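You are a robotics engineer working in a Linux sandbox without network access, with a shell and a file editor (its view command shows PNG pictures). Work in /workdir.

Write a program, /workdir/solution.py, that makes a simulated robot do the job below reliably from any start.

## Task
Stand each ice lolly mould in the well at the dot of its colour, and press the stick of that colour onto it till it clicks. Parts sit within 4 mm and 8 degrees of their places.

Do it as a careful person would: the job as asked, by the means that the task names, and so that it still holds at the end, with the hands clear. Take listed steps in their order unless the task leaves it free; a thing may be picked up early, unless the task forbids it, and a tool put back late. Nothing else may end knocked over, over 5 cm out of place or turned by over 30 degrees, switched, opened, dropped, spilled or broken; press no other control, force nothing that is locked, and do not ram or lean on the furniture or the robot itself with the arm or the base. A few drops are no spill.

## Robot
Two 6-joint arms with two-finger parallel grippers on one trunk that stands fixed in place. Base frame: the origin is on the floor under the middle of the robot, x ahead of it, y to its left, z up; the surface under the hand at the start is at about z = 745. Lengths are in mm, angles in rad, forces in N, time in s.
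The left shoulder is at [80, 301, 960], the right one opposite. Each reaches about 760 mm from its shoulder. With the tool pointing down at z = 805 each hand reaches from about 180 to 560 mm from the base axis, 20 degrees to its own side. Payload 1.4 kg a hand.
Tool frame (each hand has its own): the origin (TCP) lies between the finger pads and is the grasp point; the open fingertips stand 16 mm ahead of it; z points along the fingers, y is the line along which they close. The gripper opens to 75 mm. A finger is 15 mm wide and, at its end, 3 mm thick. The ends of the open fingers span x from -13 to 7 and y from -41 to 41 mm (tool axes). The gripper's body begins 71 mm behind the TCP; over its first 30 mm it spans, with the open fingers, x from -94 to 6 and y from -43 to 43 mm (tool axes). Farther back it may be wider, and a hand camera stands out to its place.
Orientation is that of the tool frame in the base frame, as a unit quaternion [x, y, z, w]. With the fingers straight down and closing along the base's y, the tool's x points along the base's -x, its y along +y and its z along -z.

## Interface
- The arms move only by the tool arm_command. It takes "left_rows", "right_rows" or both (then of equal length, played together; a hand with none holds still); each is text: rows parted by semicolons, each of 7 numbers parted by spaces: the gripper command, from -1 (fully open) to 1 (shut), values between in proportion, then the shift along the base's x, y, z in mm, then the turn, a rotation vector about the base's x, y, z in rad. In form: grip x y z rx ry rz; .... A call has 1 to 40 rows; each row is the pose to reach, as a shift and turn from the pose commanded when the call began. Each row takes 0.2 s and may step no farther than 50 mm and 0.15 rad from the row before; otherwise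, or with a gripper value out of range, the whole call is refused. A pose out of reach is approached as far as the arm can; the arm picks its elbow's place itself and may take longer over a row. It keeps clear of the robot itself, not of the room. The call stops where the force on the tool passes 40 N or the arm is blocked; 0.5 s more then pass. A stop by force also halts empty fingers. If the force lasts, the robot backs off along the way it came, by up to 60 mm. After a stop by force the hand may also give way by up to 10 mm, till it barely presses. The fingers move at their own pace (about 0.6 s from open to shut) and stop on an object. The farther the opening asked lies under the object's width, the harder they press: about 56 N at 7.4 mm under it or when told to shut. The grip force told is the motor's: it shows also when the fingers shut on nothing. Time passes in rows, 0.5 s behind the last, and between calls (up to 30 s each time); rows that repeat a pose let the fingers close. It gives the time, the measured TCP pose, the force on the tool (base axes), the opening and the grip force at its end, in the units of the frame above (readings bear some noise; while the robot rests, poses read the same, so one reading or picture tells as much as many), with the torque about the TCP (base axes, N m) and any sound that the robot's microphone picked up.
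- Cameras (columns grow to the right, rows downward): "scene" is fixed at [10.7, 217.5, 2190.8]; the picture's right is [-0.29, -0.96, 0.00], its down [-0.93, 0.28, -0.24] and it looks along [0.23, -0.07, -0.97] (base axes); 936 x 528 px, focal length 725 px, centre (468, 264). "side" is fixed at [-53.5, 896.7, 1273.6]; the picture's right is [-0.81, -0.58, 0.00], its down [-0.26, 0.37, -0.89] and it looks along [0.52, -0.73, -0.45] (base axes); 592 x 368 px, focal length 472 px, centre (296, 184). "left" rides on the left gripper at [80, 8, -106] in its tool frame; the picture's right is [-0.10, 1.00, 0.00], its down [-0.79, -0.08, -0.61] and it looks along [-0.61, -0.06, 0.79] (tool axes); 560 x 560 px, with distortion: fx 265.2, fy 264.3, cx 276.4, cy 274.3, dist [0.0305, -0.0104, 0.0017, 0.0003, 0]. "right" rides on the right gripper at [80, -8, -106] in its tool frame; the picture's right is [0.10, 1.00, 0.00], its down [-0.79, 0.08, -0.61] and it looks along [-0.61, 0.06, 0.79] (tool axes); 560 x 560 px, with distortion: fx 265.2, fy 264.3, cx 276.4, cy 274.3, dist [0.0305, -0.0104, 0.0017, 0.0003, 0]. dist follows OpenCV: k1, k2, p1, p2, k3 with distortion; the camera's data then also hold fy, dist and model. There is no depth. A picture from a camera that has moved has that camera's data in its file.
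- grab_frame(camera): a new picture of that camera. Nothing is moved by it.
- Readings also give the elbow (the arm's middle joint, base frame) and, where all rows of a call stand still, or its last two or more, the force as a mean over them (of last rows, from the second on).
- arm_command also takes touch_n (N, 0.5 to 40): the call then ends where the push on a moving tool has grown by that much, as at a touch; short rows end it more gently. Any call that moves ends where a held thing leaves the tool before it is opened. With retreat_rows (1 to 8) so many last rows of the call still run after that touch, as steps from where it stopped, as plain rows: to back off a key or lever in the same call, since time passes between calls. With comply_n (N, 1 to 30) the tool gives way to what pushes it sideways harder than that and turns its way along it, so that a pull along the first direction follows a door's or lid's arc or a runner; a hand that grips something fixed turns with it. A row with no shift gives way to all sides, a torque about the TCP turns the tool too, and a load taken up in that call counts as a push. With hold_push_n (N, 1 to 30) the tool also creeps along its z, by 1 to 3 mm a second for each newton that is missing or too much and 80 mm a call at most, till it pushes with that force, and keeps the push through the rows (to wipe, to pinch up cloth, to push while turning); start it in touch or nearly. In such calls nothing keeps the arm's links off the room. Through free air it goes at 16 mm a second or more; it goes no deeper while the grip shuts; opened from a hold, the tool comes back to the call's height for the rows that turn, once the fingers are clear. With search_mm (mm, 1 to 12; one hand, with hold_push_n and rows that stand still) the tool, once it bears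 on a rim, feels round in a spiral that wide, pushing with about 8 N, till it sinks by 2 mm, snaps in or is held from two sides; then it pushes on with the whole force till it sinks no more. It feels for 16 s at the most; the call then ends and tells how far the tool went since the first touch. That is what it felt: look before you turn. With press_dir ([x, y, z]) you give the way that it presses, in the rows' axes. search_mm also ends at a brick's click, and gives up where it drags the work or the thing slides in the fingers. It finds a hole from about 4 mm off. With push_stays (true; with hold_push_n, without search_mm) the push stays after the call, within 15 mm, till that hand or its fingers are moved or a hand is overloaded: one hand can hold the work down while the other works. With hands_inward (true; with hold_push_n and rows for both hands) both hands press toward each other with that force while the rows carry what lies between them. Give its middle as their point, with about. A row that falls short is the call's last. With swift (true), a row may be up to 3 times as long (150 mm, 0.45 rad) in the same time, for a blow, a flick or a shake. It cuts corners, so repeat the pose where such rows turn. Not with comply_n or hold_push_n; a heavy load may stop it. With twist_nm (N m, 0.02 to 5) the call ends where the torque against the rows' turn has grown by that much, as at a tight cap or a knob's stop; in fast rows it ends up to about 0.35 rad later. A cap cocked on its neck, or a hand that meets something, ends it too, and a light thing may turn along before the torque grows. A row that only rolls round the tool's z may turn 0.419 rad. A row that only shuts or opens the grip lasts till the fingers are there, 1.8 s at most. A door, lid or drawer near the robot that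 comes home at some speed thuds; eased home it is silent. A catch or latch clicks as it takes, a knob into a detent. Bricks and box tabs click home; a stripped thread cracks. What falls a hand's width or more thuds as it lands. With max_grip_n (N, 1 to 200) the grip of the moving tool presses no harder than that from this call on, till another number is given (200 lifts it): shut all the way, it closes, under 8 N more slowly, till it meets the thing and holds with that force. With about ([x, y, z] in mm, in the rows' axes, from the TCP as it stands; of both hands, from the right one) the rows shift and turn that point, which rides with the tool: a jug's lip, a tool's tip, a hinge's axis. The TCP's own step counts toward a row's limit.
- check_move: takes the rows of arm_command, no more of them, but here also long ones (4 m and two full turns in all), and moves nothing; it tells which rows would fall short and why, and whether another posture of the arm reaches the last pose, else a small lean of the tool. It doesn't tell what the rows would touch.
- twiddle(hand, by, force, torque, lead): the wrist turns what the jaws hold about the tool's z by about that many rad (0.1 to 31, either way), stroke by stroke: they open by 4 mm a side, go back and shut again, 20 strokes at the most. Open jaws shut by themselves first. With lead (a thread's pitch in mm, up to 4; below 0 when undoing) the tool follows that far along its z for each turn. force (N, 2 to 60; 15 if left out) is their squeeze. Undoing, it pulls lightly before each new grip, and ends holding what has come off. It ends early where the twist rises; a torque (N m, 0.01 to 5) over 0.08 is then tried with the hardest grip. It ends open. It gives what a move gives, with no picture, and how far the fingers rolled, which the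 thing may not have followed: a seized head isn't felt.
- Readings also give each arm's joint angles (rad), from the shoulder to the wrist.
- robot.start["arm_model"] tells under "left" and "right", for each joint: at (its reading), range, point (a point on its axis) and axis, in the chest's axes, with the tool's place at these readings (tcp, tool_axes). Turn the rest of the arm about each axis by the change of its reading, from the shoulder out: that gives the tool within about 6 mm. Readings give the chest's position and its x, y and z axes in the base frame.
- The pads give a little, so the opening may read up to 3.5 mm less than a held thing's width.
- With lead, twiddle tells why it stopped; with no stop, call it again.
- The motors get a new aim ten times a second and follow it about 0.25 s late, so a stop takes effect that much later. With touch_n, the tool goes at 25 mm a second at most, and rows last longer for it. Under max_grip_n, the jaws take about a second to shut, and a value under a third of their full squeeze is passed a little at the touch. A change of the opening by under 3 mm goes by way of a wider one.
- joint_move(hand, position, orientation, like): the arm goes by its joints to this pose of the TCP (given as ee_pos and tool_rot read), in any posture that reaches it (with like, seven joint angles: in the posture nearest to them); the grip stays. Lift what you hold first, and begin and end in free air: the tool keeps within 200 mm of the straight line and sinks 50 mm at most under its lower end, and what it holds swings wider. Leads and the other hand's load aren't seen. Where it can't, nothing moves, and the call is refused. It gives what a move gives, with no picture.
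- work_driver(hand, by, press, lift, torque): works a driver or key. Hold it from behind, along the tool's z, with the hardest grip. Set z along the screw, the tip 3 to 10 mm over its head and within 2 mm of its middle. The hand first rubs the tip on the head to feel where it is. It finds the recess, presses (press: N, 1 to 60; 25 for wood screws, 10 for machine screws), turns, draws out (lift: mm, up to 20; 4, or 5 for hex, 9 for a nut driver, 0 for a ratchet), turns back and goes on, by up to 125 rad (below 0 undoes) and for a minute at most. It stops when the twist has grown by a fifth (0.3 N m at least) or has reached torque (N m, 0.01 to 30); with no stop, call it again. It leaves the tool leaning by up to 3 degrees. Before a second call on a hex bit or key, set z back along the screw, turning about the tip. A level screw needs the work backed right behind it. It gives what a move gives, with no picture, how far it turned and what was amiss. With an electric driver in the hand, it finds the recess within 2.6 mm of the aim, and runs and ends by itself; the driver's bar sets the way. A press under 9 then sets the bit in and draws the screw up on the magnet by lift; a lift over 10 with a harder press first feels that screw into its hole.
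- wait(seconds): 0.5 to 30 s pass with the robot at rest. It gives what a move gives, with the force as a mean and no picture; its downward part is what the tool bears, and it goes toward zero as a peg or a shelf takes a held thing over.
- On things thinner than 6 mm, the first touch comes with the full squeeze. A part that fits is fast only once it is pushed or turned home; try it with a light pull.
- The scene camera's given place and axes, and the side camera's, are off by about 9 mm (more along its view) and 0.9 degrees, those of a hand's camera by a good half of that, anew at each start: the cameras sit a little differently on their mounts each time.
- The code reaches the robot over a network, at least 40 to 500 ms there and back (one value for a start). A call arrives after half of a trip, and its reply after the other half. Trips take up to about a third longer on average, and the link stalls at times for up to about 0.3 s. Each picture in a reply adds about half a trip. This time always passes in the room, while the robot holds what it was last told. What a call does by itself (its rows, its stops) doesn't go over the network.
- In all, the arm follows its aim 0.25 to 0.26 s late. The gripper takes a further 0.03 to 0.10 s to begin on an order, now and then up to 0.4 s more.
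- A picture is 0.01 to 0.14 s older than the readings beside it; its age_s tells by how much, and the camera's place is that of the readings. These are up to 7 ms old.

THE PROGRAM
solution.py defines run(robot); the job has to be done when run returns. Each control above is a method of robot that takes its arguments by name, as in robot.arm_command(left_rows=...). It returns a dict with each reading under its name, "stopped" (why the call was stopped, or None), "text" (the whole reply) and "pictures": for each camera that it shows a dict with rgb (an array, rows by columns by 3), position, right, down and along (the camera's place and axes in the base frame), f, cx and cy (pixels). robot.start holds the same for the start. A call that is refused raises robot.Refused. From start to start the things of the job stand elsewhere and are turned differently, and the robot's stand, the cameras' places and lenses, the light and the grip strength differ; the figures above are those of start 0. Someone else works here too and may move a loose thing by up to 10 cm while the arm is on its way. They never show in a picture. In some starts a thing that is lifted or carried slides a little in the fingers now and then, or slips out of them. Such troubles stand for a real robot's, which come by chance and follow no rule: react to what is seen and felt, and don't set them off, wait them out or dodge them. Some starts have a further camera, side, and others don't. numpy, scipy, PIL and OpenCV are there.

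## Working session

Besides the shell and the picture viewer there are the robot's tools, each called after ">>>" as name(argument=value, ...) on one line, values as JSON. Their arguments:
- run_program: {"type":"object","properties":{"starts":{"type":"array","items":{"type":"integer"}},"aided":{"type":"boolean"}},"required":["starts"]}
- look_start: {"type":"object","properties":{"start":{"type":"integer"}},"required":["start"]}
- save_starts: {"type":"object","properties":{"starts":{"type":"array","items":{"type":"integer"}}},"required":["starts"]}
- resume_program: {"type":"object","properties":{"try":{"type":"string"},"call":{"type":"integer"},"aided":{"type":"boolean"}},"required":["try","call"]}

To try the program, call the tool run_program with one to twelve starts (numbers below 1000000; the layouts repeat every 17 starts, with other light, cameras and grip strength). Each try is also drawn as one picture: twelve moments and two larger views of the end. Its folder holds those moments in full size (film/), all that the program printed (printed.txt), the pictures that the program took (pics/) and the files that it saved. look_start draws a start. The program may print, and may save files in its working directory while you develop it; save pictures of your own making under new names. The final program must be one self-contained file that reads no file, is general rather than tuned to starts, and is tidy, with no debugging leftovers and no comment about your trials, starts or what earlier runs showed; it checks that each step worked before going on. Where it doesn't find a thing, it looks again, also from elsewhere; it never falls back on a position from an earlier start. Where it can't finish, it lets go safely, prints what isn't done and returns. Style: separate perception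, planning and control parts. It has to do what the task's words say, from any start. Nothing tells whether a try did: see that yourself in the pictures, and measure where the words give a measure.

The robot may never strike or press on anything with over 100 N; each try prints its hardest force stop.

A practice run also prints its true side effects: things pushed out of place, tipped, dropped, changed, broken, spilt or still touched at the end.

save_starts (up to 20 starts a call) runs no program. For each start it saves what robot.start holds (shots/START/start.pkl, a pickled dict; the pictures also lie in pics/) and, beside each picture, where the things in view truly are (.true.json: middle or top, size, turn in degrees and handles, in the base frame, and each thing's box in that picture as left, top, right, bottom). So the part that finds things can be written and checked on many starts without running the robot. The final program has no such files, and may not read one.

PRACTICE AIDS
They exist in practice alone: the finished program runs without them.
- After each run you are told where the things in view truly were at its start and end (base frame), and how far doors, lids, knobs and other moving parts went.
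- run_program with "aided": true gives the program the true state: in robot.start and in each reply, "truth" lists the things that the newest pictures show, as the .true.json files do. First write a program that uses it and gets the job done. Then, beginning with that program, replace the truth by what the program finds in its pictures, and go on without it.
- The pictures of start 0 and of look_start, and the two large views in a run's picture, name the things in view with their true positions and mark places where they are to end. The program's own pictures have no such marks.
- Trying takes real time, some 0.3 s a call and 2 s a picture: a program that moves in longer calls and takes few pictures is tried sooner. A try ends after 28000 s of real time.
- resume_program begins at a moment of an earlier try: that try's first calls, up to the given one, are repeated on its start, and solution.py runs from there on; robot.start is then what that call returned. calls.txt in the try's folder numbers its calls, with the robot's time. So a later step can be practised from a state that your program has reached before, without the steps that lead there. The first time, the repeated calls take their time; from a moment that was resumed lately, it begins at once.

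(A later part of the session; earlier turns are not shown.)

```bash
cd /workdir; cat src/i_skills.py
```

```text
# ======================================================================================
# Control: skills, each of which checks by sight and touch that it worked
# ======================================================================================

# Tool poses from which a hand's camera looks over the table: place, then yaw, tilt and roll in degrees.
SURVEY = {"left": (((400, 480, 950), 20, 10, 20), ((450, 330, 930), -20, 20, 10), ((380, 180, 940), 0, 15, -35), ((420, 40, 940), -35, 25, -15)),
          "right": (((400, -350, 950), 10, 10, 0), ((470, -200, 930), 40, 25, -10), ((350, -80, 940), 0, 20, 20), ((400, 50, 950), 35, 25, 0))}
# Steps of pressing a stick: height over its seat, and force.
PRESSING = ((20, 0), (14, 2), (8, 5), (0, 6), (0, 8), (0, 11), (0, 14), (0, 18), (0, 23), (0, 29))
FAST, SLOW, CREEP = 170.0, 50.0, 30.0


class Trouble(Exception):
    """A step did not go as planned."""


class Moving:
    """Moves of the arms."""

    def __init__(self, robot):
        self.world = World()
        self.planner = Planner(self.world)
        self.arms = Arms(robot, self.world)

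    def moved(self, hand, completed):
        """Checks a move: a held part has to be in the fingers still, and nothing may have stopped the arm."""
        for part in self.world.held(hand):
            if self.world.tools[hand].gap < part.width - 3.2:
                part.attach(None)
                part.found = part.sure = False
                raise Trouble(f"the {part} slipped out of the fingers")
            self.world.let_slide(part, 0.5, 0.8)
        if not completed:
            raise Trouble(f"the {hand} arm was stopped: {self.arms.reply['stopped'] or 'out of reach'}")

    def travel(self, hand, goal):
        """Goes through free air to some joint angles; the other arm makes way if need be."""
        tool = self.world.tools[hand]
        if np.abs(tool.joints - goal).max() < 0.03:
            return
        for attempt in range(4):
            way = self.planner.route(hand, goal, max(tool.gap, self.arms.opening[hand]), high=attempt < 2)
            if way is not None:
                self.moved(hand, self.arms.follow(hand, way, FAST))
                return self.arms.anchor(hand)
            if attempt == 0 and goal is not PARKED[hand]:
                self.park(OTHER[hand])
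        raise Trouble(f"the {hand} arm has no free way")

    def go(self, hand, T, alone=True):
        """Goes to a tool pose; to work there alone, the other arm is parked first."""
        if alone:
            self.park(OTHER[hand])
        self.travel(hand, inverse(hand, T)[0])

    def park(self, hand):
        self.travel(hand, PARKED[hand])

    def glide(self, hand, *poses, speed=SLOW):
        self.moved(hand, self.arms.glide(hand, poses, speed))

    def open(self, hand, opening=OPEN):
        if abs(self.arms.opening[hand] - opening) > 1:
            self.arms.set_opening(hand, min(opening, OPEN))

    def withdraw(self, hand, opening, distance=STANDOFF):
        """Opens the fingers that far and draws them straight back."""
        if np.linalg.norm(self.arms.force(hand)) > 4:
            self.arms.relax(hand)
        self.open(hand, opening)
        self.arms.glide(hand, [self.world.tools[hand].pose @ shift(z=-distance)], SLOW)


class Looking(Moving):
    """Taking pictures, and going where they show what is needed."""

    def __init__(self, robot):
        super().__init__(robot)
        self.fixed_cameras = [camera for camera in ("scene", "side") if camera in robot.start["pictures"]]
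        for hand in HANDS:
            self.world.fit_fingers(self.world.view(hand, robot.start["pictures"][hand]))

    def look(self, camera, *focus):
        """Takes a picture and measures what it shows; gives the view and what was seen of each thing."""
        view = self.arms.look(camera)
        if camera in HANDS and self.world.tools[camera].gap > OPEN - 1.5:
            self.world.fit_fingers(view)
        return view, self.world.observe(view, focus)

    def sight(self, cameras, *things, needed=True):
        """Measures things with some cameras. None may be gone; if it is needed, one of the cameras has to show each."""
        results = [self.look(camera, *things)[1] for camera in cameras]
        for thing in things:
            if needed and not any(seen.get(thing) for seen in results):
                thing.sure = False
        for thing in things:
            if not thing.sure:
                raise Trouble(f"the {thing} isn't seen where it was expected")

    def overview(self):
        """Looks from above with both arms out of the way, and finds the fixtures that aren't where they were."""
        world = self.world
        for hand in HANDS:
            self.park(hand)
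        view, seen = self.look("scene") if world.stand.found else (self.arms.look("scene"), {})
        for fixture in world.fixtures:
            fixture.sure = bool(seen.get(fixture))
        world.find_fixtures(view)
        views = [view] + [self.look(camera)[0] for camera in self.fixed_cameras[1:]]
        for fixture in world.fixtures:
            fixture.sure = fixture.found
        return views

    def sweep(self):
        """Looks over the whole table with the cameras of the free hands."""
        views = []
        for hand in (h for h in HANDS if not self.world.held(h)):
            self.open(hand)
            for place, *angles in SURVEY[hand]:
                yaw, tilt, roll = rad(angles)
                self.go(hand, tool_pose(place, yaw, tilt) @ turn(2, roll))
                views.append(self.look(hand)[0])
                self.world.find_fixtures(views[-1], only_unknown=True)
            self.park(hand)
        return views

    def survey(self):
        world = self.world
        views = self.overview() + self.sweep()
        if not world.stand.found:
            raise Trouble("the stand isn't found")
        for colour in COLOURS:
            world.find_parts([world.aim(view) for view in views], [world.moulds[colour], world.sticks[colour]])
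        world.surveyed = True

    def near_look(self, thing, views):
        """Takes a picture of a thing from near by and from another side than the given views."""
        vantage = self.planner.vantage(thing, [view.pose[:3, 3] for view in views if view.camera in HANDS][-2:])
        if vantage is None:
            raise Trouble(f"there is no near look at the {thing}")
        self.travel(*vantage)
        self.open(vantage[0])
        return self.look(vantage[0], thing)

    def confirm(self, thing):
        """Looks from near by, from one side after the other: True if a thing is there, False if it is gone, None if unclear."""
        views, result = [], None
        while result is None and len(views) < 3:
            view, seen = self.near_look(thing, views)
            views, result = views + [view], seen[thing]
        return result

    def lies_flat(self, fixture):
        """Whether a near look shows a fixture lying on the table, if not just where it was."""
        if not self.confirm(fixture):
            self.world.find_fixture(self.arms.look("scene"), fixture)
            fixture.sure = bool(self.confirm(fixture))
        return fixture.sure

    def recheck(self, mould):
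        """Looks again at a mould that was home, and at the stand, which may have been moved with it."""
        for part in (mould, *self.world.riders(mould)):
            part.sure = True
        if self.confirm(mould) is False:
            self.overview()
            mould.sure = self.confirm(mould) is not False
            self.world.review(mould)
        for stick in self.world.riders(mould):
            stick.sure = True

    def search(self, part):
        """Finds a part anew: from above, then from near by, and all over the table if need be."""
        world, swept = self.world, False
        parts = [p for p in (part, world.twin(part)) if p is part or not (p.sure or p.home or world.in_hand(p))]
        views = self.overview()
        for count in range(5):
            world.find_parts([world.aim(view) for view in views], parts)
            if part.sure and count > 1 or swept and not part.found:
                break
            if part.found:
                views.append(self.near_look(part, views)[0])
            else:
                views, swept = views + self.sweep(), True
        part.sure = part.found
        if not part.found:
            raise Trouble(f"the {part} isn't found")

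    def examine(self, part, hand):
        """Finds anew how a held part sits in the fingers, with the other hand's camera too if need be."""
        world = self.world
        holds = holds_at(part, world.tools[hand].gap)
        views = [self.arms.look(hand)]
        if not world.find_held(views, part, holds):
            self.go(hand, tool_pose((370, 40 * SIDE[hand], 900), -0.9 * SIDE[hand], 0.7))
            views = [self.look(hand)[0]]
            for _ in range(2):
                views.append(self.near_look(part, views)[0])
                if world.find_held([world.aim(view) for view in views], part, holds):
                    break
        part.sure = True


class Skills(Looking):
    """Handling the parts."""

    def close_in(self, part, hand, grasp, careful):
        """From the standoff, brings the fingers round a part under the eye of their camera."""
        tool = self.world.tools[hand]
        self.open(hand, grasp["opening"])
        self.glide(hand, part.pose @ grasp["pose"] @ shift(z=-26))
        self.sight([hand], part, needed=False)
        if careful:
            self.arms.settle(hand, part.pose @ grasp["pose"] @ shift(z=-22), 1.5, tries=3)
        self.glide(hand, part.pose @ grasp["pose"] @ shift(z=-14), part.pose @ grasp["pose"], speed=CREEP)
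        if careful:
            self.sight([hand], part, needed=False)
        if apart(tool.pose, part.pose @ grasp["pose"])[0] > 7 or self.arms.settle(hand, part.pose @ grasp["pose"], 1.8, tries=4) > 5:
            raise Trouble(f"the fingers don't get round the {part}")

    def take(self, part, hand, grasp):
        """Shuts the fingers, which draw the part to their middle and turn it square to them."""
        tool = self.world.tools[hand]
        self.arms.set_opening(hand, 0)
        if not 0.8 < tool.gap < grasp["opening"] - 4:
            raise Trouble(f"the fingers have missed the {part}")
        local = inv(grasp["held"] @ from_vector(to_vector(inv(part.pose @ grasp["pose"]) @ tool.pose) * (1, 0, 1, 0, 1, 0)))
        askew = to_vector(grasp["held"] @ inv(grasp["pose"]))
        part.reset(local, sliding(local, 2, 4, 0.4) + 0.6 * np.outer(askew, askew), tool)
        part.width, part.home, part.sure = tool.gap + 1.5, False, abs(tool.gap + 1 - grasp["width"]) < 3.5

    def let_go(self, part, hand, parent=None, spare=SPARE):
        part.attach(parent)
        part.loosen(spread(1.5, 3))
        self.withdraw(hand, self.world.tools[hand].gap + 1.5 + spare)

    def set_down(self, part, hand):
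        """Lets a part go right where it is, as low as it gets."""
        try:
            if not self.world.entered(part):
                self.glide(hand, self.planner.way_down(part, hand))
        finally:
            self.let_go(part, hand)
            part.sure = False

    def draw_out(self, part, hand, slack):
        """Lifts a part that was just taken; if a fixture has come up with it, it goes back down."""
        world, tool = self.world, self.world.tools[hand]
        start, lift = tool.pose, self.planner.lift(part, hand, tool.pose, part.local, tool.gap, slack, 10)
        if lift is None or lift[1] > 6:
            raise Trouble(f"the {part} can't be drawn out")
        near = [fixture for fixture in (world.stand, world.rack) if world.touching(part, fixture, 15)]
        self.glide(hand, *lift[0], speed=CREEP if lift[1] > 0.3 else SLOW)
        seen = self.look(hand, part)[1]
        part.sure = bool(seen[part])
        for fixture in near:
            if (lift[1] > 0.5 or seen.get(fixture) is False) and not self.lies_flat(fixture):
                self.glide(hand, *lift[0][-2::-1], start, speed=CREEP)
                raise Trouble(f"the {part} has caught on the {fixture}")

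    def pick(self, part, plan):
        """Takes a part and lifts it, unless it already stands in its seat."""
        world, hand, tool = self.world, plan.hand, self.world.tools[plan.hand]
        standoff = part.pose @ plan.grasp["pose"] @ shift(z=-STANDOFF)
        self.arms.opening[hand] = plan.grasp["opening"]
        self.go(hand, standoff)
        known = [thing for thing in world.fixtures + world.parts if thing.sure]
        self.sight([hand], part)
        if not all(thing.sure for thing in known):
            raise Trouble("something has been moved")
        grasp = self.planner.adjust(part, plan)
        if grasp is None:
            raise Trouble(f"the {part} lies otherwise than planned for")
        stays, careful = world.plugged_in(part), plan.cost > 2.5
        self.planner.failures.append(part.pose @ grasp["pose"])
        if world.touching(part, world.rack, 60):
            world.note_rack()
        try:
            self.close_in(part, hand, grasp, careful)
            self.take(part, hand, grasp)
            if not part.sure or careful and not self.look(hand, part)[1][part]:
                world.find_held([self.arms.look(hand)], part, holds_at(part, tool.gap, 0.5 + 1.6 * (not part.sure)))
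            if stays:
                part.sure = True
            else:
                self.draw_out(part, hand, 2.5 - plan.least)
        except Trouble:
            part.attach(None)
            part.sure = False
            self.withdraw(hand, grasp["opening"])
            raise
        self.planner.failures.pop()

    def shift_rack(self, move):
        """Carries the rack by one of its bridges; afterwards the rack and what lies in it have to be seen anew."""
        world, rack, hand = self.world, self.world.rack, move.hand
        self.arms.opening[hand] = move.grasp["opening"]
        self.go(hand, rack.pose @ move.grasp["pose"] @ shift(z=-STANDOFF))
        self.sight([hand], rack, needed=False)
        world.note_rack()
        start, load = rack.pose, world.in_rack()
        try:
            self.close_in(rack, hand, move.grasp, False)
            self.take(rack, hand, move.grasp)
            if not rack.sure:
                raise Trouble("the rack isn't held by its bridge")
            self.glide(hand, *(move.way @ inv(rack.local)))
        finally:
            rack.reset(on_table(rack.pose), spread((8, 8, 0.3), (0.1, 0.1, 4)))
            for part in load:
                part.local = rack.pose @ inv(start) @ part.local
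            for thing in (rack, *load):
                thing.sure = False
            self.withdraw(hand, move.grasp["opening"])

    def hand_over(self, part, hand, move):
        taker, giver = OTHER[hand], self.world.tools[hand]
        self.go(hand, move.meeting @ inv(part.local))
        self.arms.opening[taker] = move.grasp["opening"]
        self.go(taker, part.pose @ move.grasp["pose"] @ shift(z=-STANDOFF), alone=False)
        try:
            self.sight([taker], part)
            self.close_in(part, taker, move.grasp, False)
            self.take(part, taker, move.grasp)
        except Trouble:
            self.withdraw(taker, move.grasp["opening"])
            raise
        self.withdraw(hand, giver.gap + 15)
        self.park(hand)
        self.moved(taker, True)
        part.sure = bool(self.look(taker, part)[1][part])

    def lay(self, part, hand, move):
        """Puts a held part down on a free spot."""
        self.go(hand, shift(z=50) @ move.place @ inv(part.local))
        self.sight([hand], part, needed=False)
        self.glide(hand, move.place @ inv(part.local))
        self.let_go(part, hand, spare=16)
        part.sure = bool(self.look(hand, part)[1][part])

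    def seat(self, part, hand, way):
        """Carries a part over its seat and sets it there, while the other hand's camera watches from the side."""
        world = self.world
        frame, local = world.seat(part)
        cameras = [hand]

        def over(height):
            return shift(z=height) @ frame.pose @ local @ way @ inv(part.local)

        def measure():
            world.let_slide(part, 2, 2.5)
            self.sight(cameras, frame, part, needed=False)

        if not world.entered(part):
            self.go(hand, over(ENTRY_HEIGHT[part.kind]))
        vantage = self.planner.vantage(part, carry(over(35), np.array([(300, 0, 0), (0, 0, -300)])), over(35))
        if vantage:
            self.arms.opening[vantage[0]] = OPEN
            self.travel(*vantage)
            cameras.append(vantage[0])
        measure()
        snaps = self.arms.snaps
        try:
            (self.stand_in_well if part.kind == "mould" else self.press_on)(part, hand, over, measure)
        except Trouble:
            if self.arms.snaps == snaps:
                raise
        self.let_go(part, hand, frame)
        part.clicked = part.kind == "stick" and self.arms.snaps > snaps
        self.check(part, cameras)

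    def stand_in_well(self, mould, hand, over, measure):
        """Lowers a mould into its well; where its foot lands on the rim, it is raised and aimed anew."""
        for _ in range(6):
            if not self.world.entered(mould):
                self.glide(hand, over(35))
                measure()
                self.arms.settle(hand, over(31), 1.2, mould.local, 0.3, 4)
                self.glide(hand, over(14), speed=CREEP)
            if self.world.off_seat(mould)[1] < 21:
                self.glide(hand, over(-3), speed=CREEP)
                if self.world.off_seat(mould)[1] < 6:
                    return
                break
        self.glide(hand, over(50))
        raise Trouble(f"the {mould} doesn't go into its well")

    def press_on(self, stick, hand, over, measure):
        """Lowers a stick's blade into its mould, and presses harder step by step till it clicks."""
        world, tool = self.world, self.world.tools[hand]
        if not world.entered(stick):
            self.glide(hand, over(64), over(36))
            measure()
            self.arms.settle(hand, over(31), 1.2, stick.local, 0.3, 3)
        snaps, aim = self.arms.snaps, np.zeros(3)
        for height, force in PRESSING:
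            if height < world.off_seat(stick)[1] or force > 4:
                self.moved(hand, self.arms.push(hand, pose(p=aim) @ over(height), -force * UP))
                aim += 0.5 * (over(height) - tool.pose)[:3, 3] * (1, 1, 0)
            if self.arms.snaps > snaps:
                break

    def check(self, part, cameras):
        """Looks whether a part that was let go sits on its seat."""
        world = self.world
        world.suppose_seated(part)
        if not any([self.look(camera, world.seat(part)[0], part)[1][part] for camera in cameras]):
            part.sure = bool(self.confirm(part))
        if not part.clicked and not world.review(part):
            raise Trouble(f"the {part} doesn't sit right")
```

```bash
cd /workdir; cat src/j_job.py src/h_control.py
```

```text
# ======================================================================================
# The job
# ======================================================================================


class Job:
    """First the moulds, then the sticks; after any trouble it looks again and plans anew."""

    PATIENCE, MOST_STEPS = 12, 200

    def __init__(self, robot):
        self.robot, self.skills = robot, Skills(robot)
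        self.world, self.planner = self.skills.world, self.skills.planner
        self.tries, self.eased, self.unfound = Counter(), Counter(), set()
        self.part, self.aside, self.inspected = None, False, False

    def waiting(self):
        return [part for part in self.world.parts if not part.home and self.tries[part] < self.PATIENCE]

    def due(self):
        """The parts whose turn it is, those tried least first."""
        moulds = [part for part in self.waiting() if part.kind == "mould"]
        return sorted(moulds or [part for part in self.waiting() if self.world.twin(part).home], key=lambda part: self.tries[part] // 2)

    def choose(self, parts):
        """The next part to pick, its pick, and whether it only goes out of the way."""
        for effort in range(len(LEAST_GAPS)):
            options = []
            for part in parts:
                blockers = self.planner.in_the_way(part)
                target, aside = (blockers[0], True) if blockers else (part, False)
                if not target.sure:
                    return target, None, aside
                pick = self.planner.fetch(target, effort, aside)
                if pick:
                    options.append((target, pick, aside))
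                    if pick.cost < 9:
                        break
            if options:
                return min(options, key=lambda option: option[1].cost)
        self.tries[parts[0]] += 2
        return parts[0], None, False

    def search(self, part):
        self.part = part
        self.tries[part] += 1
        self.unfound.add(part)
        self.skills.search(part)
        self.unfound.remove(part)

    def fetch_next(self):
        self.part, pick, self.aside = self.choose(self.due())
        self.inspected = False
        if self.part.sure and (pick is None or pick.cost > 9) and self.eased[self.part] <= self.tries[self.part]:
            self.eased[self.part] = self.tries[self.part] + 4
            if shifting := self.planner.easing(self.part):
                return self.skills.shift_rack(shifting)
        if pick:
            self.skills.pick(self.part, pick)
        else:
            self.search(self.part)

    def carry_on(self, part, hand):
        """The next step with a part that is in a hand."""
        skills, self.part = self.skills, part
        if self.tries[part] > self.PATIENCE + 2:
            return skills.set_down(part, hand)
        if not part.sure:
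            return skills.examine(part, hand)
        move = self.planner.onward(part, hand, self.aside or self.tries[part] >= self.PATIENCE)
        if isinstance(move, Seating):
            skills.seat(part, hand, move.way)
        elif isinstance(move, Handover):
            skills.hand_over(part, hand, move)
        else:
            self.tries[part] += 1
            skills.lay(part, hand, move) if move else skills.set_down(part, hand)

    def put_rack_back(self):
        self.part, self.inspected = self.world.rack, False
        self.tries[self.part] += 2
        if shifting := self.planner.restoring():
            self.skills.shift_rack(shifting)

    def step(self):
        """Does the next thing; False when nothing is left to do."""
        world, skills, self.part = self.world, self.skills, None
        for mould in world.moulds.values():
            if world.surveyed and not mould.home and not world.in_hand(mould):
                world.review(mould)
        if not world.surveyed:
            skills.survey()
        elif any(fixture.found and not fixture.sure for fixture in world.fixtures):
            skills.overview()
        elif doubted := [part for part in world.parts if part.home and not part.sure]:
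            skills.recheck(world.moulds[doubted[0].colour])
        elif held := [(part, hand) for hand in HANDS for part in world.held(hand)]:
            self.carry_on(*held[0])
        elif lost := [part for part in self.waiting() if not part.sure and part not in self.unfound]:
            self.search(lost[0])
        elif self.due():
            self.fetch_next()
        elif not self.inspected:
            self.inspected = True
            skills.overview()
            skills.confirm(world.stand)
        elif world.rack_astray() and self.tries[world.rack] < self.PATIENCE:
            self.put_rack_back()
        else:
            return False
        return True

    def attempt(self, action, *arguments):
        """Runs an action and gives its result; a trouble counts against the part in hand."""
        try:
            return action(*arguments)
        except (Trouble, self.robot.Refused) as trouble:
            print(f"Trouble: {trouble}")
            self.tries[self.part] += 1
            return True

    def run(self):
        for _ in range(self.MOST_STEPS):
            if not self.attempt(self.step) or self.tries[None] > self.PATIENCE:
                break
        for hand in HANDS:
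            for part in self.world.held(hand):
                self.attempt(self.skills.set_down, part, hand)
            self.attempt(self.skills.park, hand)
        undone = [str(part) for part in self.world.parts if not part.home] + ["putting the rack back"] * int(self.world.rack_astray())
        print("Not done: " + ", ".join(undone) if undone else "All five moulds stand in their wells, with their sticks clicked on.")


def run(robot):
    Job(robot).run()
# ======================================================================================
# Control: moving arms whose joints are soft and stick
# ======================================================================================


class Arms:
    """Plays paths of true joint angles, leading each joint by what its friction holds it back."""

    FRICTION = np.array([4.0, 11.0, 7.5, 6.5, 6.5, 6.0]) / 1000
    SCATTER = np.array([1.8, 3.0, 3.0, 2.5, 2.5, 2.5]) / 1000
    BACKLASH = np.array([2.7, 0.8, 0.0, 0.0, 0.0, 0.8]) / 1000
    STIFFNESS = np.array([80.0, 80.0, 80.0, 10.0, 10.0, 10.0]) * 1000

    def __init__(self, robot, world):
        self.robot, self.world = robot, world
        self.command = {h: self.read_joints(robot.start, h) for h in HANDS}
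        self.side = {h: np.zeros(6) for h in HANDS}
        self.opening = {h: OPEN for h in HANDS}
        self.snaps, self.adrift = 0, set()
        self.take_in(robot.start)

    @staticmethod
    def read_joints(reply, hand):
        return inverse(hand, pose(Rotation.from_quat(reply[f"{hand}_tool_rot"]).as_matrix(), reply[f"{hand}_ee_pos"]))[0]

    def take_in(self, reply):
        self.reply = reply
        self.snaps += "snap" in str(reply.get("heard"))
        for hand, tool in self.world.tools.items():
            reading = self.read_joints(reply, hand)
            lag = (self.command[hand] - reading) / self.FRICTION
            self.side[hand] = np.where(np.abs(lag) > 0.3, np.sign(lag), self.side[hand])
            tool.read(reading - self.BACKLASH * self.side[hand], reply[f"{hand}_finger_gap"])

    def force(self, hand):
        return np.array(self.reply[f"{hand}_ft_force"])

    def look(self, camera):
        return self.world.view(camera, self.robot.grab_frame(camera=camera)["pictures"][camera])

    def play(self, hand, commands, **options):
        """Sends commanded joint angles as rows, in as many calls as it takes; False if it was stopped."""
        grip, before = 1 - 2 * self.opening[hand] / OPEN, np.vstack([self.command[hand], commands[:-1]])
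        mm, angle = apart(forward(hand, before), forward(hand, commands))
        commands = np.vstack([np.linspace(a, b, n + 2)[1:] for a, b, n in zip(before, commands, np.maximum(mm / 44, angle / 0.13).astype(int))])
        while len(commands):
            start, poses = forward(hand, self.command[hand]), forward(hand, commands[:40])
            turns = Rotation.from_matrix(poses[:, :3, :3] @ start[:3, :3].T).as_rotvec()
            count = max(1, np.argmax(np.append(np.linalg.norm(turns, axis=1) > 2.0, True)))
            rows = np.c_[np.full(count, grip), poses[:count, :3, 3] - start[:3, 3], turns[:count]]
            reply = self.robot.arm_command(**{f"{hand}_rows": ";".join(" ".join(f"{v:.5f}" for v in row) for row in rows)}, **options)
            short = "out of reach" in reply["text"]
            self.command[hand] = commands[count - 1]
            for halted in HANDS if reply["stopped"] else [hand] * short:
                self.command[halted] = self.read_joints(reply, halted)
                self.adrift.add(halted)
            self.take_in(reply)
            if reply["stopped"] or short:
                return False
            commands = commands[count:]
        return True

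    def anchor(self, hand):
        """After a move that was stopped or fell short, makes sure of the pose that the rows count from. Needs free air."""
        if hand in self.adrift:
            self.adrift.remove(hand)
            T = forward(hand, self.command[hand])
            self.take_in(self.robot.joint_move(hand=hand, position=T[:3, 3].tolist(), orientation=Rotation.from_matrix(T[:3, :3]).as_quat().tolist(),
                                               like=self.reply[f"{hand}_joint angles"]))

    def follow(self, hand, path, speed, **options):
        """Goes along true joint angles, from the present ones on, at about that many mm a second."""
        tool = self.world.tools[hand]
        path = np.vstack([tool.joints, path])
        fine = np.vstack([np.linspace(a, b, 8, endpoint=False) for a, b in zip(path, path[1:])] + [path[-1]])
        poses = forward(hand, fine)
        mm, angle = apart(poses[:-1], poses[1:])
        clock = np.cumsum(np.append(0, np.maximum(mm / min(0.2 * speed, 34), angle / min(0.001 * speed, 0.095)) + 1e-6))
        ticks = np.cumsum([0] + [1] * int(np.ceil(clock[-1])) + [0.4])
        steps = np.stack([np.interp(ticks / ticks[-1] * clock[-1], clock, joint) for joint in fine.T], 1)
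        moving = np.ptp(steps, axis=0) > 0.002
        lead = np.sign(np.diff(steps, axis=0)) * (self.FRICTION + self.BACKLASH)
        commands = np.where(moving, steps[1:] + lead, tool.joints) - tool.offsets
        return self.play(hand, np.vstack([commands, commands[-1]]), **options)

    def glide(self, hand, poses, speed, **options):
        """Goes in straight lines through true tool poses."""
        return self.follow(hand, inverse(hand, lines_through(self.world.tools[hand].pose, poses, 6))[0], speed, **options)

    def settle(self, hand, T, tolerance, point=np.eye(4), height_weight=1.0, tries=5):
        """Nudges the tool till a frame that rides on it is where the true tool pose T would put it.

        A joint that starts to move lands a little off, so only those move that are worth it.
        A nearly straight arm follows small commands poorly, so it is nudged more timidly.
        """
        tool = self.world.tools[hand]
        straight = ramp(tool.joints[2], -0.45, -0.8)
        subsets = np.array(list(itertools.product((0, 1), repeat=6)))
        for attempt in range(tries + 1):
            here = tool.pose @ point
            weights = np.diag([1, 1, height_weight, 35, 35, 35]) @ adjoint(pose(here[:3, :3]))
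            error = weights @ to_vector(inv(here) @ T @ point)
            if np.linalg.norm(error) < tolerance + 1.7 * straight or attempt == tries:
                break
            J = (weights @ adjoint(inv(point)) @ tool_jacobian(hand, tool.joints)) * subsets[:, None]
            turns = np.linalg.solve(J.transpose(0, 2, 1) @ J + 30 * np.eye(6), (error @ J)[..., None])
            expected = ((error - (J @ turns)[..., 0]) ** 2).sum(1) + ((J * self.SCATTER) ** 2).sum((1, 2))
            turn_by = np.clip(turns[expected[1:].argmin() + 1, :, 0], -0.04, 0.04)
            way = np.sign(turn_by)
            lead = way * (self.FRICTION + self.BACKLASH) * np.where(way == self.side[hand], 1, 0.85 - 0.7 * straight)
            lead = np.where(way * (self.command[hand] - tool.reading) > np.abs(lead), self.command[hand] - tool.reading, lead)
            if not self.play(hand, np.linspace(self.command[hand], tool.reading + turn_by + lead, 4)[1:]):
                break
        return np.linalg.norm(error)

    def push(self, hand, T, force, rows=5):
        """Commands the true tool pose T, and beyond it by as much as the joints give under that force."""
        joints = inverse(hand, T)[0]
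        give = tool_jacobian(hand, joints)[:3].T @ (T[:3, :3].T @ force) / self.STIFFNESS
        return self.play(hand, np.linspace(self.command[hand], joints - self.world.tools[hand].offsets + give, rows + 1)[1:])

    def relax(self, hand):
        """Takes the push off whatever the tool touches."""
        return self.play(hand, np.linspace(self.command[hand], self.world.tools[hand].reading, 5)[1:])

    def set_opening(self, hand, opening):
        self.opening[hand] = opening
        return self.play(hand, np.array([self.command[hand]]))
```

```bash
cd /workdir; cat src/g_planner.py
```

```text
# ======================================================================================
# Planning: routes, picks, hand-overs and places
# ======================================================================================

PARKED = {h: inverse(h, tool_pose((185, 540 * s, 1010), rad(62 * s), rad(12)))[0] for h, s in SIDE.items()}
EASY_JOINTS = np.array([0.0, 0.2, 0.1, -0.9, 0.0, 0.0])
JOINT_LEVERS = np.array([450, 450, 350, 220, 180, 110])
ENTRY_HEIGHT = {"mould": 88.0, "stick": 98.0}
MOST_LEAN = {"mould": 1.3, "stick": 0.8}
SPARE = 10.0
LEAST_GAPS = (1.5, 0.5, -1.5)
HANDOVER_COST, ASIDE_COST = 4.0, 8.0
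LIFT_STEP = np.array([8, 8, 5, 0.14, 0.14, 0.2] * 2 + [14])

Pick = namedtuple("Pick", "hand grasp cost least")
Seating = namedtuple("Seating", "way cost")
Handover = namedtuple("Handover", "grasp meeting cost")
Laying = namedtuple("Laying", "place cost")
Shifting = namedtuple("Shifting", "hand grasp way cost")


class Planner:
    """Chooses poses and paths from what the world model holds; it moves nothing."""

    def __init__(self, world):
        self.world = world
        self.random, self.failures = np.random.default_rng(1), []
        self.turns = pose(Rotation.random(1500, random_state=2).as_matrix())

    # ---- what an arm can do

    def reach(self, hand, poses):
        """True joint angles for tool poses, and the room that they and their readings leave."""
        joints, room = inverse(hand, poses)
        return joints, np.minimum(room, joint_room(joints - self.world.tools[hand].offsets))

    def obstacles(self, *without):
        world = self.world
        things = [t for t in world.fixtures + world.parts if t.found and t not in without and t.parent not in without]
        return [(t.shape, t.pose, 0 if t.sure else 6) for t in things] + [(SHELF_SHAPE, np.eye(4), 4)] + [(UNSEEN_SHAPE, np.eye(4), 0)] * (not world.surveyed)

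    def gaps(self, bodies, obstacles, enough=12.0):
        return np.minimum(clearance(bodies, obstacles, enough), table_clearance(bodies))

    def arm_gaps(self, hand, joints, opening, obstacles, enough=12.0):
        bodies = gripper_bodies(hand, forward(hand, joints), opening) + link_bodies(hand, joints)[1:]
        return self.gaps(bodies, obstacles, enough)

    def rate_stations(self, hand, stations, obstacles, least):
        """The cost of going through some stations (tool poses, opening), for each of an array of options."""
        solved = [self.reach(hand, poses) for poses, _ in stations]
        room = np.min([r for _, r in solved], 0)
        gap = np.min([table_clearance(gripper_bodies(hand, poses, opening)) for poses, opening in stations], 0)
        for (joints, _), (_, opening) in zip(solved, stations):
            alive = (gap > least - 3) & (room > 0)
            if alive.any():
                gap[alive] = np.minimum(gap[alive], self.arm_gaps(hand, joints[alive], np.broadcast_to(opening, gap.shape)[alive], obstacles, 8.0))
        awkward = (((solved[0][0] - EASY_JOINTS) / (9, 2, 3, 1.5, 1.3, 3)) ** 2).sum(-1)
        return (barrier(room, 0.03, 100) + shortfall(np.maximum(room, 0), 0.25, 1.5) + awkward
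                + barrier(np.where(room > 0, gap, np.minimum(gap, -4)), least) + shortfall(np.maximum(gap, least), 8, 4))

    # ---- routes through free air

    def route(self, hand, goal, opening, high):
        """Joint angles that lead from the present ones to the goal, clear of everything; or None.

        A high route also keeps over the height of the loose things, which may have been moved.
        """
        world, tool = self.world, self.world.tools[hand]
        obstacles = self.obstacles(*world.held(hand)) + world.arm_bodies(OTHER[hand])
        load = [(p.shape, inv(tool.pose) @ p.pose) for part in world.held(hand) for p in (part, *world.riders(part))]

        def gaps(joints):
            gap = self.arm_gaps(hand, joints, opening, obstacles, 22.0)
            for shape, local in load:
                gap = np.minimum(gap, self.gaps([(shape, forward(hand, joints) @ local, 0)], obstacles, 22.0))
            return gap

        def length(a, b):
            return np.linalg.norm((a - b) * JOINT_LEVERS, axis=-1)

        def heights(joints):
            T = forward(hand, joints)
            return table_clearance(gripper_bodies(hand, T, opening) + [(shape, T @ local, 0) for shape, local in load])

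        ends = np.array([tool.joints, goal])
        end_gaps, end_heights = gaps(ends), heights(ends)

        def passable(joints):
            away = length(joints[:, None], ends)
            clear = gaps(joints) >= np.minimum(20, (end_gaps - 1.5 + 0.2 * away).min(1))
            return clear & (heights(joints) >= high * np.minimum(88, (end_heights - 4 + 0.25 * away).min(1)))

        nodes = [ends]
        for T in forward(hand, ends):
            inward = unit(np.array([60, 300 * SIDE[hand], 0]) - T[:3, 3] * (1, 1, 0))
            moves = [up * UP + back * inward for up in (0, 45, 100, 170) for back in (0, 60, 140)][1:] + [-b * T[:3, 2] for b in (40, 90)]
            nodes.append(inverse(hand, pose(p=moves) @ T)[0])
        mixed = np.linspace(*ends, 40) + self.random.normal(size=(40, 6)) * (0.3, 0.3, 0.3, 0.3, 0.2, 0.2) + (0, -0.35, 0.1, 0, 0, 0)
        nodes = np.vstack(nodes + [mixed, PARKED[hand]])
        nodes[2:] = np.clip(nodes[2:], JOINT_LOW + 0.1, JOINT_HIGH - 0.1)
        nodes = np.vstack([ends, nodes[2:][passable(nodes[2:])]])
        lengths, checked = length(nodes[:, None], nodes) + 25, set()
        for _ in range(150):
            previous = shortest_path(lengths, indices=1, return_predecessors=True)[1]
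            if previous[0] < 0:
                return None
            way = [0]
            while way[-1] != 1:
                way.append(previous[way[-1]])
            for i, j in zip(way, way[1:]):
                if (i, j) not in checked and not passable(np.linspace(nodes[i], nodes[j], int(lengths[i, j] / 14) + 2)).all():
                    lengths[i, j] = lengths[j, i] = 0
                    break
                checked.add((i, j))
            else:
                return nodes[way[1:]]
        return None

    def vantage(self, thing, eyes, goal=None):
        """An empty hand and its joint angles for a near, clear look at a thing, square to the looks from some eyes; or None.

        A held thing is looked at where it will be once its tool has got to the goal.
        """
        world, best = self.world, (np.inf, None)
        points = carry(thing.pose if goal is None else goal @ thing.local, thing.shape.cloud[::len(thing.shape.cloud) // 50])
        centre = (points.min(0) + points.max(0)) / 2
        yaw, tilt, roll, distance = (self.random.uniform(a, b, 4000) for a, b in ((-2.4, 2.4), (0, 1.4), (-1.6, 1.6), (190, 430)))
        sights = tool_pose((0, 0, 0), yaw, tilt) @ turn(2, roll)
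        tools = pose(p=centre - (distance + thing.shape.radius - 50)[:, None] * sights[:, :3, 2]) @ sights @ turn(1, 0.27) @ shift(-80, 0, 106)
        alike = sum((sights[:, :3, 2] @ unit(centre - eye)) ** 2 for eye in eyes)
        for hand in (h for h in HANDS if not world.held(h)):
            other = world.tools[OTHER[hand]]
            stations = [other.pose] if goal is None else [other.pose, goal @ shift(z=-STANDOFF), shift(z=-40) @ goal, goal]
            arms = [gripper_bodies(other.hand, T, other.gap, 10) + link_bodies(other.hand, inverse(other.hand, T)[0], 10) for T in stations]
            joints, room = self.reach(hand, tools)
            travel = np.linalg.norm((joints - world.tools[hand].joints) * JOINT_LEVERS, axis=1)
            costs = np.where(room > 0.1, distance / 100 + 3 * alike + travel / 1200, np.inf)
            costs[table_clearance(gripper_bodies(hand, tools, OPEN)) < 30] = np.inf
            order, clear = np.argsort(costs)[:np.isfinite(costs).sum()], []
            while len(order) and len(clear) < 30:
                some, order = order[:100], order[100:]
                bodies = gripper_bodies(hand, tools[some], OPEN) + link_bodies(hand, joints[some])[1:]
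                clear += list(some[clearance(bodies, self.obstacles() + sum(arms, []), 23.0, 22.0) > 22])
            screens = world.bodies(thing) + [(shape, T, 2) for shape, T, _ in arms[-1]]
            for k in clear[:50]:
                cost = costs[k] + 4 * blocked((tools[k] @ MOUNTS[hand])[:3, 3], points, screens).mean()
                best = min(best, (cost, (hand, joints[k])), key=lambda option: option[0])
        return best[1]

    # ---- picking up

    def rate_picks(self, part, hand, grasps, least):
        """The cost of reaching a part with each of the grasps; what failed before is shunned."""
        tools, obstacles = part.pose @ grasps["pose"], self.obstacles(part) + [(p.shape, p.pose, 0) for p in self.world.riders(part)]
        stations = [(tools @ shift(z=-back), grasps["opening"]) for back in (0, 14, 32, STANDOFF)]
        stations += [(tools, grasps["width"] + share * (grasps["opening"] - grasps["width"])) for share in (0, 0.5)]
        costs = self.rate_stations(hand, stations, obstacles, least)
        costs += shortfall(np.clip(self.reach(hand, shift(z=60) @ tools)[1], -0.1, 1), 0.1, 1.0)
        for failed in self.failures:
            mm, angle = apart(failed, tools)
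            costs += 4 * np.exp(-(mm / 20) ** 2 - (angle / 0.5) ** 2)
        return costs

    def refine(self, part, hand, grasps, least, rounds, extra=lambda grasps: 0, step=GENE_STEP):
        """The grasps, each changed a little to make its pick cheaper."""
        def cost_of(genes):
            tried = make_grasps(part.kind, genes)
            costs = tried["cost"] + self.rate_picks(part, hand, tried, least)
            near = costs < 1.06 * IMPOSSIBLE
            costs[~near] += 3 * IMPOSSIBLE
            if near.any():
                costs[near] += own_cost(part.kind, tried[near]) + extra(tried[near])
            return costs

        genes, costs = climb(self.random, grasps["genes"], cost_of, step, rounds)
        grasps = make_grasps(part.kind, genes)
        grasps["cost"] = costs
        return grasps

    def picks(self, part, hand, askew, least):
        """The grasps that a hand can take or nearly take on a part where it lies, with their costs."""
        grasps = grasps_of(part.kind, askew)
        tools = part.pose @ grasps["pose"]
        grasps = grasps[(self.reach(hand, tools)[1] > -0.15) & (table_clearance(gripper_bodies(hand, tools, grasps["opening"])) > -9)]
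        if len(grasps):
            grasps["cost"] += self.rate_picks(part, hand, grasps, least)
        return grasps

    def lift(self, part, hand, T, local, width, slack, searches):
        """Tool poses from T on that draw a held part out from where it lies, and their cost; or None.

        The genes are two shifts and turns about the TCP, and how far the way up then leans back toward the arm.
        The farther the part has come, the more room it wants. A part that is plugged into something goes straight out.
        """
        place, obstacles = T @ local, self.obstacles(part)
        axis = carry(place, np.outer(np.linspace(part.shape.low[2] + 8, part.shape.centre[2], 30), UP))
        around = [(shape, U, margin) for shape, U, margin in obstacles if place[2, 2] < 0.9 or shape.distance(carry(inv(U), axis)).min() > 0.5]
        plugged = len(around) < len(obstacles)
        way = 74 * (place[:3, 2] if plugged else UP)
        first_gap = min(2.0, self.gaps([(part.shape, place[None], 0)], around)[0])

        def legs(genes, counts):
            found = [np.broadcast_to(T, (len(genes), 1, 4, 4))]
            rise = np.c_[way - np.outer(np.abs(genes[:, 12]), unit(T[:3, 2] * (1, 1, 0))), np.zeros((len(genes), 3))]
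            for move, count in zip((genes[:, :6], genes[:, 6:12], rise), counts):
                v, start = move[:, None] * np.linspace(0, 1, count + 1)[1:, None], found[-1][:, -1:]
                turned = Rotation.from_rotvec(v[..., 3:].reshape(-1, 3)).as_matrix().reshape(-1, count, 3, 3)
                found.append(pose(turned @ start[..., :3, :3], start[..., :3, 3] + v[..., :3]))
            return np.concatenate(found[1:], 1)

        def cost_of(genes):
            tools = legs(genes, (6, 6, 14))
            joints, room = self.reach(hand, tools[:, 1::2])
            part_gaps = self.gaps([(part.shape, tools.reshape(-1, 4, 4) @ local, 0)], around, 7.0).reshape(len(genes), -1)
            gaps = self.arm_gaps(hand, joints.reshape(-1, 6), width, obstacles, 5.0).reshape(len(genes), -1)
            come = np.linalg.norm(carry(tools @ local - place, part.shape.centre[None])[..., 0, :], axis=-1)
            tight = np.maximum(np.minimum(first_gap + 0.25 * come, 7) - part_gaps, 0) ** 2
            faults = (np.maximum(first_gap - 1 - slack - part_gaps, 0).sum(1) + np.maximum(-slack - gaps, 0).sum(1)
                      + 200 * np.maximum(0.01 - room, 0).sum(1))
            return (barrier(-faults, 0) + 0.1 * tight.max(1) + 0.2 * tight.mean(1) + shortfall(np.maximum(gaps, 0), 5, 3).mean(1)
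                    + shortfall(np.maximum(room.min(1), 0), 0.12, 1) + np.linalg.norm(genes / LIFT_STEP, axis=1) / 10)

        genes = np.outer((0,) if plugged else (0, 20, 45), np.eye(13)[12])
        costs = cost_of(genes)
        for search in range(0 if plugged else searches):
            if costs.min() > 0.8 + search / searches:
                count, rounds = (6, 14) if search else (3, 5)
                tried = 2 * LIFT_STEP * self.random.normal(size=(30 * count, 13)) * (self.random.random((30 * count, 13)) < 0.5)
                tried = np.vstack([genes[:3], tried + 9 * np.eye(13)[2]])
                found, found_costs = climb(self.random, tried[np.argsort(cost_of(tried))[:count]], cost_of, LIFT_STEP, rounds, 10)
                genes, costs = np.vstack([genes, found]), np.append(costs, found_costs)
        return (legs(genes[[costs.argmin()]], (1, 1, 1))[0], costs.min()) if costs.min() < IMPOSSIBLE else None

    def options(self, part, hand, effort, finals):
        """Good grasps for a hand on a part, each with what it is likely to cost to get the part onto its seat."""
        least = LEAST_GAPS[effort]
        picks = np.concatenate([self.picks(part, hand, askew, least) for askew in (False, True)])
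        if not len(picks):
            return picks
        seeds = varied(picks, 10)
        if effort:
            seeds = varied(self.refine(part, hand, varied(picks, 70, 0.3), least, 10, step=1.6 * GENE_STEP), 16, 0.2)
        if not finals:
            return self.refine(part, hand, seeds, least, 8)
        best = {h: grasps["cost"].min() if len(grasps) else IMPOSSIBLE for h, grasps in finals.items()}

        def onward(grasps):
            passed = np.where(np.isin(grasps["hold"], PASSING_HOLDS[part.kind]), HANDOVER_COST + best[OTHER[hand]], IMPOSSIBLE)
            return np.minimum(self.seatings(part, hand, grasps)[0], np.minimum(passed, ASIDE_COST + min(best.values())))

        picks = picks[picks["cost"] < 1.03 * IMPOSSIBLE]
        if len(picks):
            picks["cost"] += onward(picks)
        return self.refine(part, hand, np.concatenate([seeds, varied(picks, 6)]), least, 8, onward)

    def fetch(self, part, effort=0, aside=False, limit=IMPOSSIBLE):
        """The best pick of a part that leads on to its seat, or only out of the way; or None if none costs less than the limit."""
        finals = None if aside else {h: self.finals(part, h)[:0 if self.world.plugged_in(part) else None] for h in HANDS}
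        options = [(h, grasp) for h in HANDS if not self.world.held(h) for grasp in varied(self.options(part, h, effort, finals), 6, 0.3)]
        best = None
        for hand, grasp in sorted(options, key=lambda option: option[1]["cost"])[:8]:
            if grasp["cost"] + 0.5 > limit:
                break
            lift = self.lift(part, hand, part.pose @ grasp["pose"], inv(grasp["pose"]), grasp["width"], 0.5 - LEAST_GAPS[effort], 3)
            if lift and grasp["cost"] + lift[1] < limit:
                limit = grasp["cost"] + lift[1]
                best = Pick(hand, grasp, limit, LEAST_GAPS[effort])
        return best

    def adjust(self, part, pick):
        """A pick's grasp, fitted to what a near look has shown; or None."""
        genes = pick.grasp["genes"]
        grasp = self.refine(part, pick.hand, pick.grasp[None], pick.least - 0.5, 6,
                            lambda grasps: 0.15 * (((grasps["genes"] - genes) / (GENE_STEP + 1e-9)) ** 2).sum(1), 0.5 * GENE_STEP)[0]
        return grasp if grasp["cost"] < IMPOSSIBLE else None

    # ---- putting down

    def seatings(self, part, hand, grasps, least=1.5):
        """For each grasp, the cost of setting the part on its seat and which way round it then goes."""
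        frame, local = self.world.seat(part)
        costs = np.full((2, len(grasps)), 2 * IMPOSSIBLE)
        fit = (grasps["hold"] < SEATING_HOLDS) & (grasps["held"][:, 2, 2] < -0.2)
        for k, way in enumerate(WAYS_ROUND if fit.any() else ()):
            tools, width = frame.pose @ local @ way @ grasps["held"][fit], grasps["width"][fit]
            stations = [(tools, width + SPARE)] + [(shift(z=h) @ tools, width) for h in (35, ENTRY_HEIGHT[part.kind])]
            stations += [(tools @ shift(z=-back), width + SPARE) for back in (15, 40)]
            lean = np.arccos(np.clip(-tools[:, 2, 2], -1, 1))
            end_on = ramp(unit(tools[:, :3, :3] @ MOUNTS[hand][:3, 3])[:, 2], 0.88, 1)
            costs[k, fit] = (self.rate_stations(hand, stations, self.obstacles(part), least) + 1.5 * grasps["hold"][fit] + end_on
                             + 3 * (lean / MOST_LEAN[part.kind]) ** 2 + barrier(MOST_LEAN[part.kind] + 0.1 * (1.5 - least) - lean, 0))
        return costs.min(0), costs.argmin(0)

    def finals(self, part, hand):
        """The grasps with which a hand can set a part on its seat, with their costs."""
        grasps = grasps_of(part.kind)
        grasps = varied(grasps[grasps["hold"] < SEATING_HOLDS], 150, 0.12)
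        grasps["cost"] += self.seatings(part, hand, grasps)[0]
        return grasps[grasps["cost"] < IMPOSSIBLE]

    def in_the_way(self, part):
        """The loose parts that lie where a part has to go."""
        frame, local = self.world.seat(part)
        path = [(part.shape, np.array([frame.pose @ local @ shift(z=z) for z in (0, 35, 70)]), 0)]
        return [other for other in self.world.parts if other.found and other is not part and other.parent is None
                and clearance(path, [(other.shape, other.pose, 0)]).min() < 14]

    def free_place(self, part, hand, grasp):
        """A resting pose for a held part on a free spot of the table that both hands reach; or None."""
        rests = RESTS[part.kind]
        if part.kind == "stick":
            rests = rests[np.abs(rests[:, 2, 2]) < 0.5]
        rests = np.concatenate([rests, HALF_TURN @ rests, rests @ HALF_TURN])
        spots = np.array(list(itertools.product(range(250, 460, 40), range(-360, 480, 40), [0])), float)
        for shape, T, _ in self.world.bodies(part):
            spots = spots[shape.distance(carry(inv(T), spots + (TABLE_Z + 15) * UP)) > 68]
        poses = (pose(p=spots)[:, None] @ rests).reshape(-1, 4, 4)
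        poses[:, 2, 3] += TABLE_Z + 1 - carry(poses, part.shape.corners[::2])[..., 2].min(1)
        centres = carry(poses, part.shape.centre[None])[:, 0]
        poses[:, :2, 3] += poses[:, :2, 3] - centres[:, :2]
        costs = np.linalg.norm(centres[:, :2] - (350, 0.5 * self.world.stand.pose[1, 3]), axis=1) / 90
        costs += (centres[:, 2] - TABLE_Z) / 4 if part.kind == "stick" else 8 * (poses[:, 2, 2] < 0.9)
        costs += barrier(self.reach(hand, poses @ grasp["held"])[1], 0.1)
        order = np.argsort(costs)[:min(6000, (costs < IMPOSSIBLE).sum())]
        order = order[table_clearance(gripper_bodies(hand, poses[order] @ grasp["held"], grasp["width"] + 16)) > 0][:300]
        if not len(order):
            return None
        tools = poses[order] @ grasp["held"]
        stations = [(T, grasp["width"] + 16) for T in (tools, shift(z=50) @ tools, tools @ shift(z=-40))]
        costs = costs[order] + self.rate_stations(hand, stations, self.obstacles(part), 0)
        return poses[order[costs.argmin()]] if costs.min() < IMPOSSIBLE else None

    def way_down(self, part, hand):
        """The tool pose straight under the present one at which a held part or the gripper comes to rest on something."""
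        tool = self.world.tools[hand]
        poses = pose(p=np.outer(np.arange(0, 400, 2), -UP)) @ tool.pose
        gaps = self.gaps(gripper_bodies(hand, poses, tool.gap) + [(part.shape, poses @ part.local, 0)], self.obstacles(part))
        return poses[np.argmax((gaps < 1) | (self.reach(hand, poses)[1] < 0.02))]

    # ---- moving the rack

    def shifting(self, place):
        """How a hand can carry the rack to a place, just over the table, with the turn last or first; or None."""
        rack, options = self.world.rack, []
        start, obstacles = on_table(rack.pose), self.obstacles(rack, *self.world.in_rack())
        least = min(10, clearance([(rack.shape, np.array([start, place]), 0)], obstacles).min() - 2)
        for corner in (pose(start[:3, :3], place[:3, 3]), pose(place[:3, :3], start[:3, 3])):
            way = lines_through(start, [shift(z=10) @ T for T in (start, corner, place)] + [place], 25)
            for hand in HANDS if clearance([(rack.shape, way, 0)], obstacles).min() > least else ():
                grasps = varied(self.picks(rack, hand, False, LEAST_GAPS[0]), 60, 0.15)
                if len(grasps):
                    stations = [(place @ grasps["held"] @ shift(z=-back), grasps["opening"]) for back in (0, STANDOFF)]
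                    stations += [(T @ grasps["held"], grasps["width"]) for T in way]
                    costs = grasps["cost"] + self.rate_stations(hand, stations, obstacles, LEAST_GAPS[0])
                    options.append(Shifting(hand, grasps[costs.argmin()], way, costs.min()))
        return min((option for option in options if option.cost < IMPOSSIBLE), key=lambda option: option.cost, default=None)

    def easing(self, part):
        """A shifting of the rack to a free spot that makes a part in it or by it much easier to pick; or None."""
        world, rack = self.world, self.world.rack
        pick = self.fetch(part, 0, True) if rack.found else None
        limit, load, best = pick.cost - 2.5 if pick else 12.0, world.in_rack(), None
        spots = np.array(list(itertools.product((350, 390), range(-440, 200, 40), [TABLE_Z])), float)
        for shape, T, _ in world.bodies(rack, *load):
            spots = spots[shape.distance(carry(inv(T), spots + 15 * UP)) > rack.shape.radius + 12]
        spots = spots[np.argsort(np.linalg.norm(spots - rack.pose[:3, 3] - (0, -40, 0), axis=1))][:12:4]
        for spot in spots if rack.found else ():
            for yaw in (0, 50, -50, 90, -90, 140, -140) if part in load else (0,):
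                place = pose(p=spot) @ turn(2, rad(yaw)) @ pose(on_table(rack.pose)[:3, :3])
                shifting = self.shifting(place) if limit > 1.5 else None
                if shifting:
                    with world.supposing([rack, *load], place @ inv(rack.pose)):
                        pick = self.fetch(part, 0, True, limit)
                    if pick:
                        limit, best = pick.cost - 1, shifting
            if best:
                break
        return best

    def restoring(self):
        """A shifting of the rack back to its place, or as near to it as there is room; or None."""
        places = (shift(x, y) @ self.world.rack_place for x, y in ((0, 0), (-15, 0), (0, -15), (0, 15), (-15, -15), (15, 0)))
        return next(filter(None, map(self.shifting, places)), None)

    # ---- from one hand to the other

    def takers(self, hand, grasp, options):
        """Those options for the other hand that keep clear of a hand's grasp, coming and going."""
        options = options[options["held"][:, :3, 2] @ grasp["held"][:3, 2] < 0.4]
        options["opening"] = np.minimum(options["width"] + 20, OPEN)
        gap = np.full(len(options), 12.0)
        for back, away in ((0, 0), (20, 0), (STANDOFF, 0), (0, 20), (0, 45)):
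            alive = gap > 3
            if alive.any():
                giving = gripper_bodies(hand, grasp["held"] @ shift(z=-away), grasp["width"] + (0 if back else 14))
                taking = gripper_bodies(OTHER[hand], options["held"][alive] @ shift(z=-back), options["width" if away else "opening"][alive])
                gap[alive] = np.minimum(gap[alive], clearance(taking, giving, 12.0, 3))
        options["cost"] += shortfall(gap, 11, 5)
        return options[gap > 3]

    def meeting(self, part, hand, grasp, taken):
        """A pose of the part in the air where both hands can hold it, and its cost; or None."""
        places = np.array(list(itertools.product((320, 390), (-90, 0, 90), (880, 940))), float)
        poses = (pose(p=places)[:, None] @ self.turns).reshape(-1, 4, 4)
        costs = (poses[:, 2, 3] - 880) / 200
        holds = ((hand, grasp["held"]), (OTHER[hand], taken["held"]))
        for (h, G), back in itertools.product(holds, (0, STANDOFF)):
            joints, room = self.reach(h, poses @ G @ shift(z=-back))
            costs = costs + 0.3 * (((joints - EASY_JOINTS) / (3, 2, 2, 1.5, 1.3, 2.2)) ** 2).sum(1)
            poses, costs = poses[room > 0.15], costs[room > 0.15]
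        order = np.argsort(costs)[:80]
        if not len(order):
            return None
        poses, costs, obstacles, arms = poses[order], costs[order], self.obstacles(part), {}
        for h, G in holds:
            joints = inverse(h, poses @ G)[0]
            arms[h] = (gripper_bodies(h, poses @ G, 40.0), link_bodies(h, joints))
            for back in (0, STANDOFF):
                costs += barrier(self.arm_gaps(h, inverse(h, poses @ G @ shift(z=-back))[0], 50.0, obstacles, 25.0), 20)
        for h in HANDS:
            costs += barrier(clearance(arms[h][1], arms[OTHER[h]][0] + arms[OTHER[h]][1]), 15)
        return (poses[costs.argmin()], costs.min()) if costs.min() < IMPOSSIBLE else None

    def handover(self, part, hand, grasp, count, finals):
        """The first of so many hand-overs that end in a grasp fit for the seat; or None."""
        options = finals[OTHER[hand]]
        if count > 1:
            spare = grasps_of(part.kind)
            options = varied(spare[np.isin(spare["hold"], PASSING_HOLDS[part.kind])], 120, 0.4)
        best = None
        for taken in varied(self.takers(hand, grasp, options), 4, 0.5):
            if best and taken["cost"] + HANDOVER_COST > best.cost:
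                break
            rest = self.handover(part, OTHER[hand], taken, count - 1, finals) if count > 1 else Handover(None, None, 0)
            meeting = rest and self.meeting(part, hand, grasp, taken)
            if meeting:
                found = Handover(taken, meeting[0], HANDOVER_COST - 1 + taken["cost"] + 0.5 * meeting[1] + rest.cost)
                best = found if best is None or found.cost < best.cost else best
        return best

    def onward(self, part, hand, aside=False):
        """What to do next with a held part: a Seating, a Handover or a Laying; or None."""
        grasp, moves = grasp_as_held(part, self.world.tools[hand].gap + 1), []
        if not aside:
            costs, ways = self.seatings(part, hand, grasp[None], 0.0)
            if costs[0] < IMPOSSIBLE:
                return Seating(WAYS_ROUND[ways[0]], costs[0])
        if self.world.entered(part):
            return None
        if not aside:
            finals = {h: self.finals(part, h) for h in HANDS}
            for count in (1, 2) if part.kind == "stick" or part.pose[2, 2] < 0.9 else ():
                move = None if moves else self.handover(part, hand, grasp, count, finals)
                moves += [move] * bool(move)
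        if not moves:
            place = self.free_place(part, hand, grasp)
            moves += [Laying(place, ASIDE_COST)] * (place is not None)
        return moves[0] if moves else None
```

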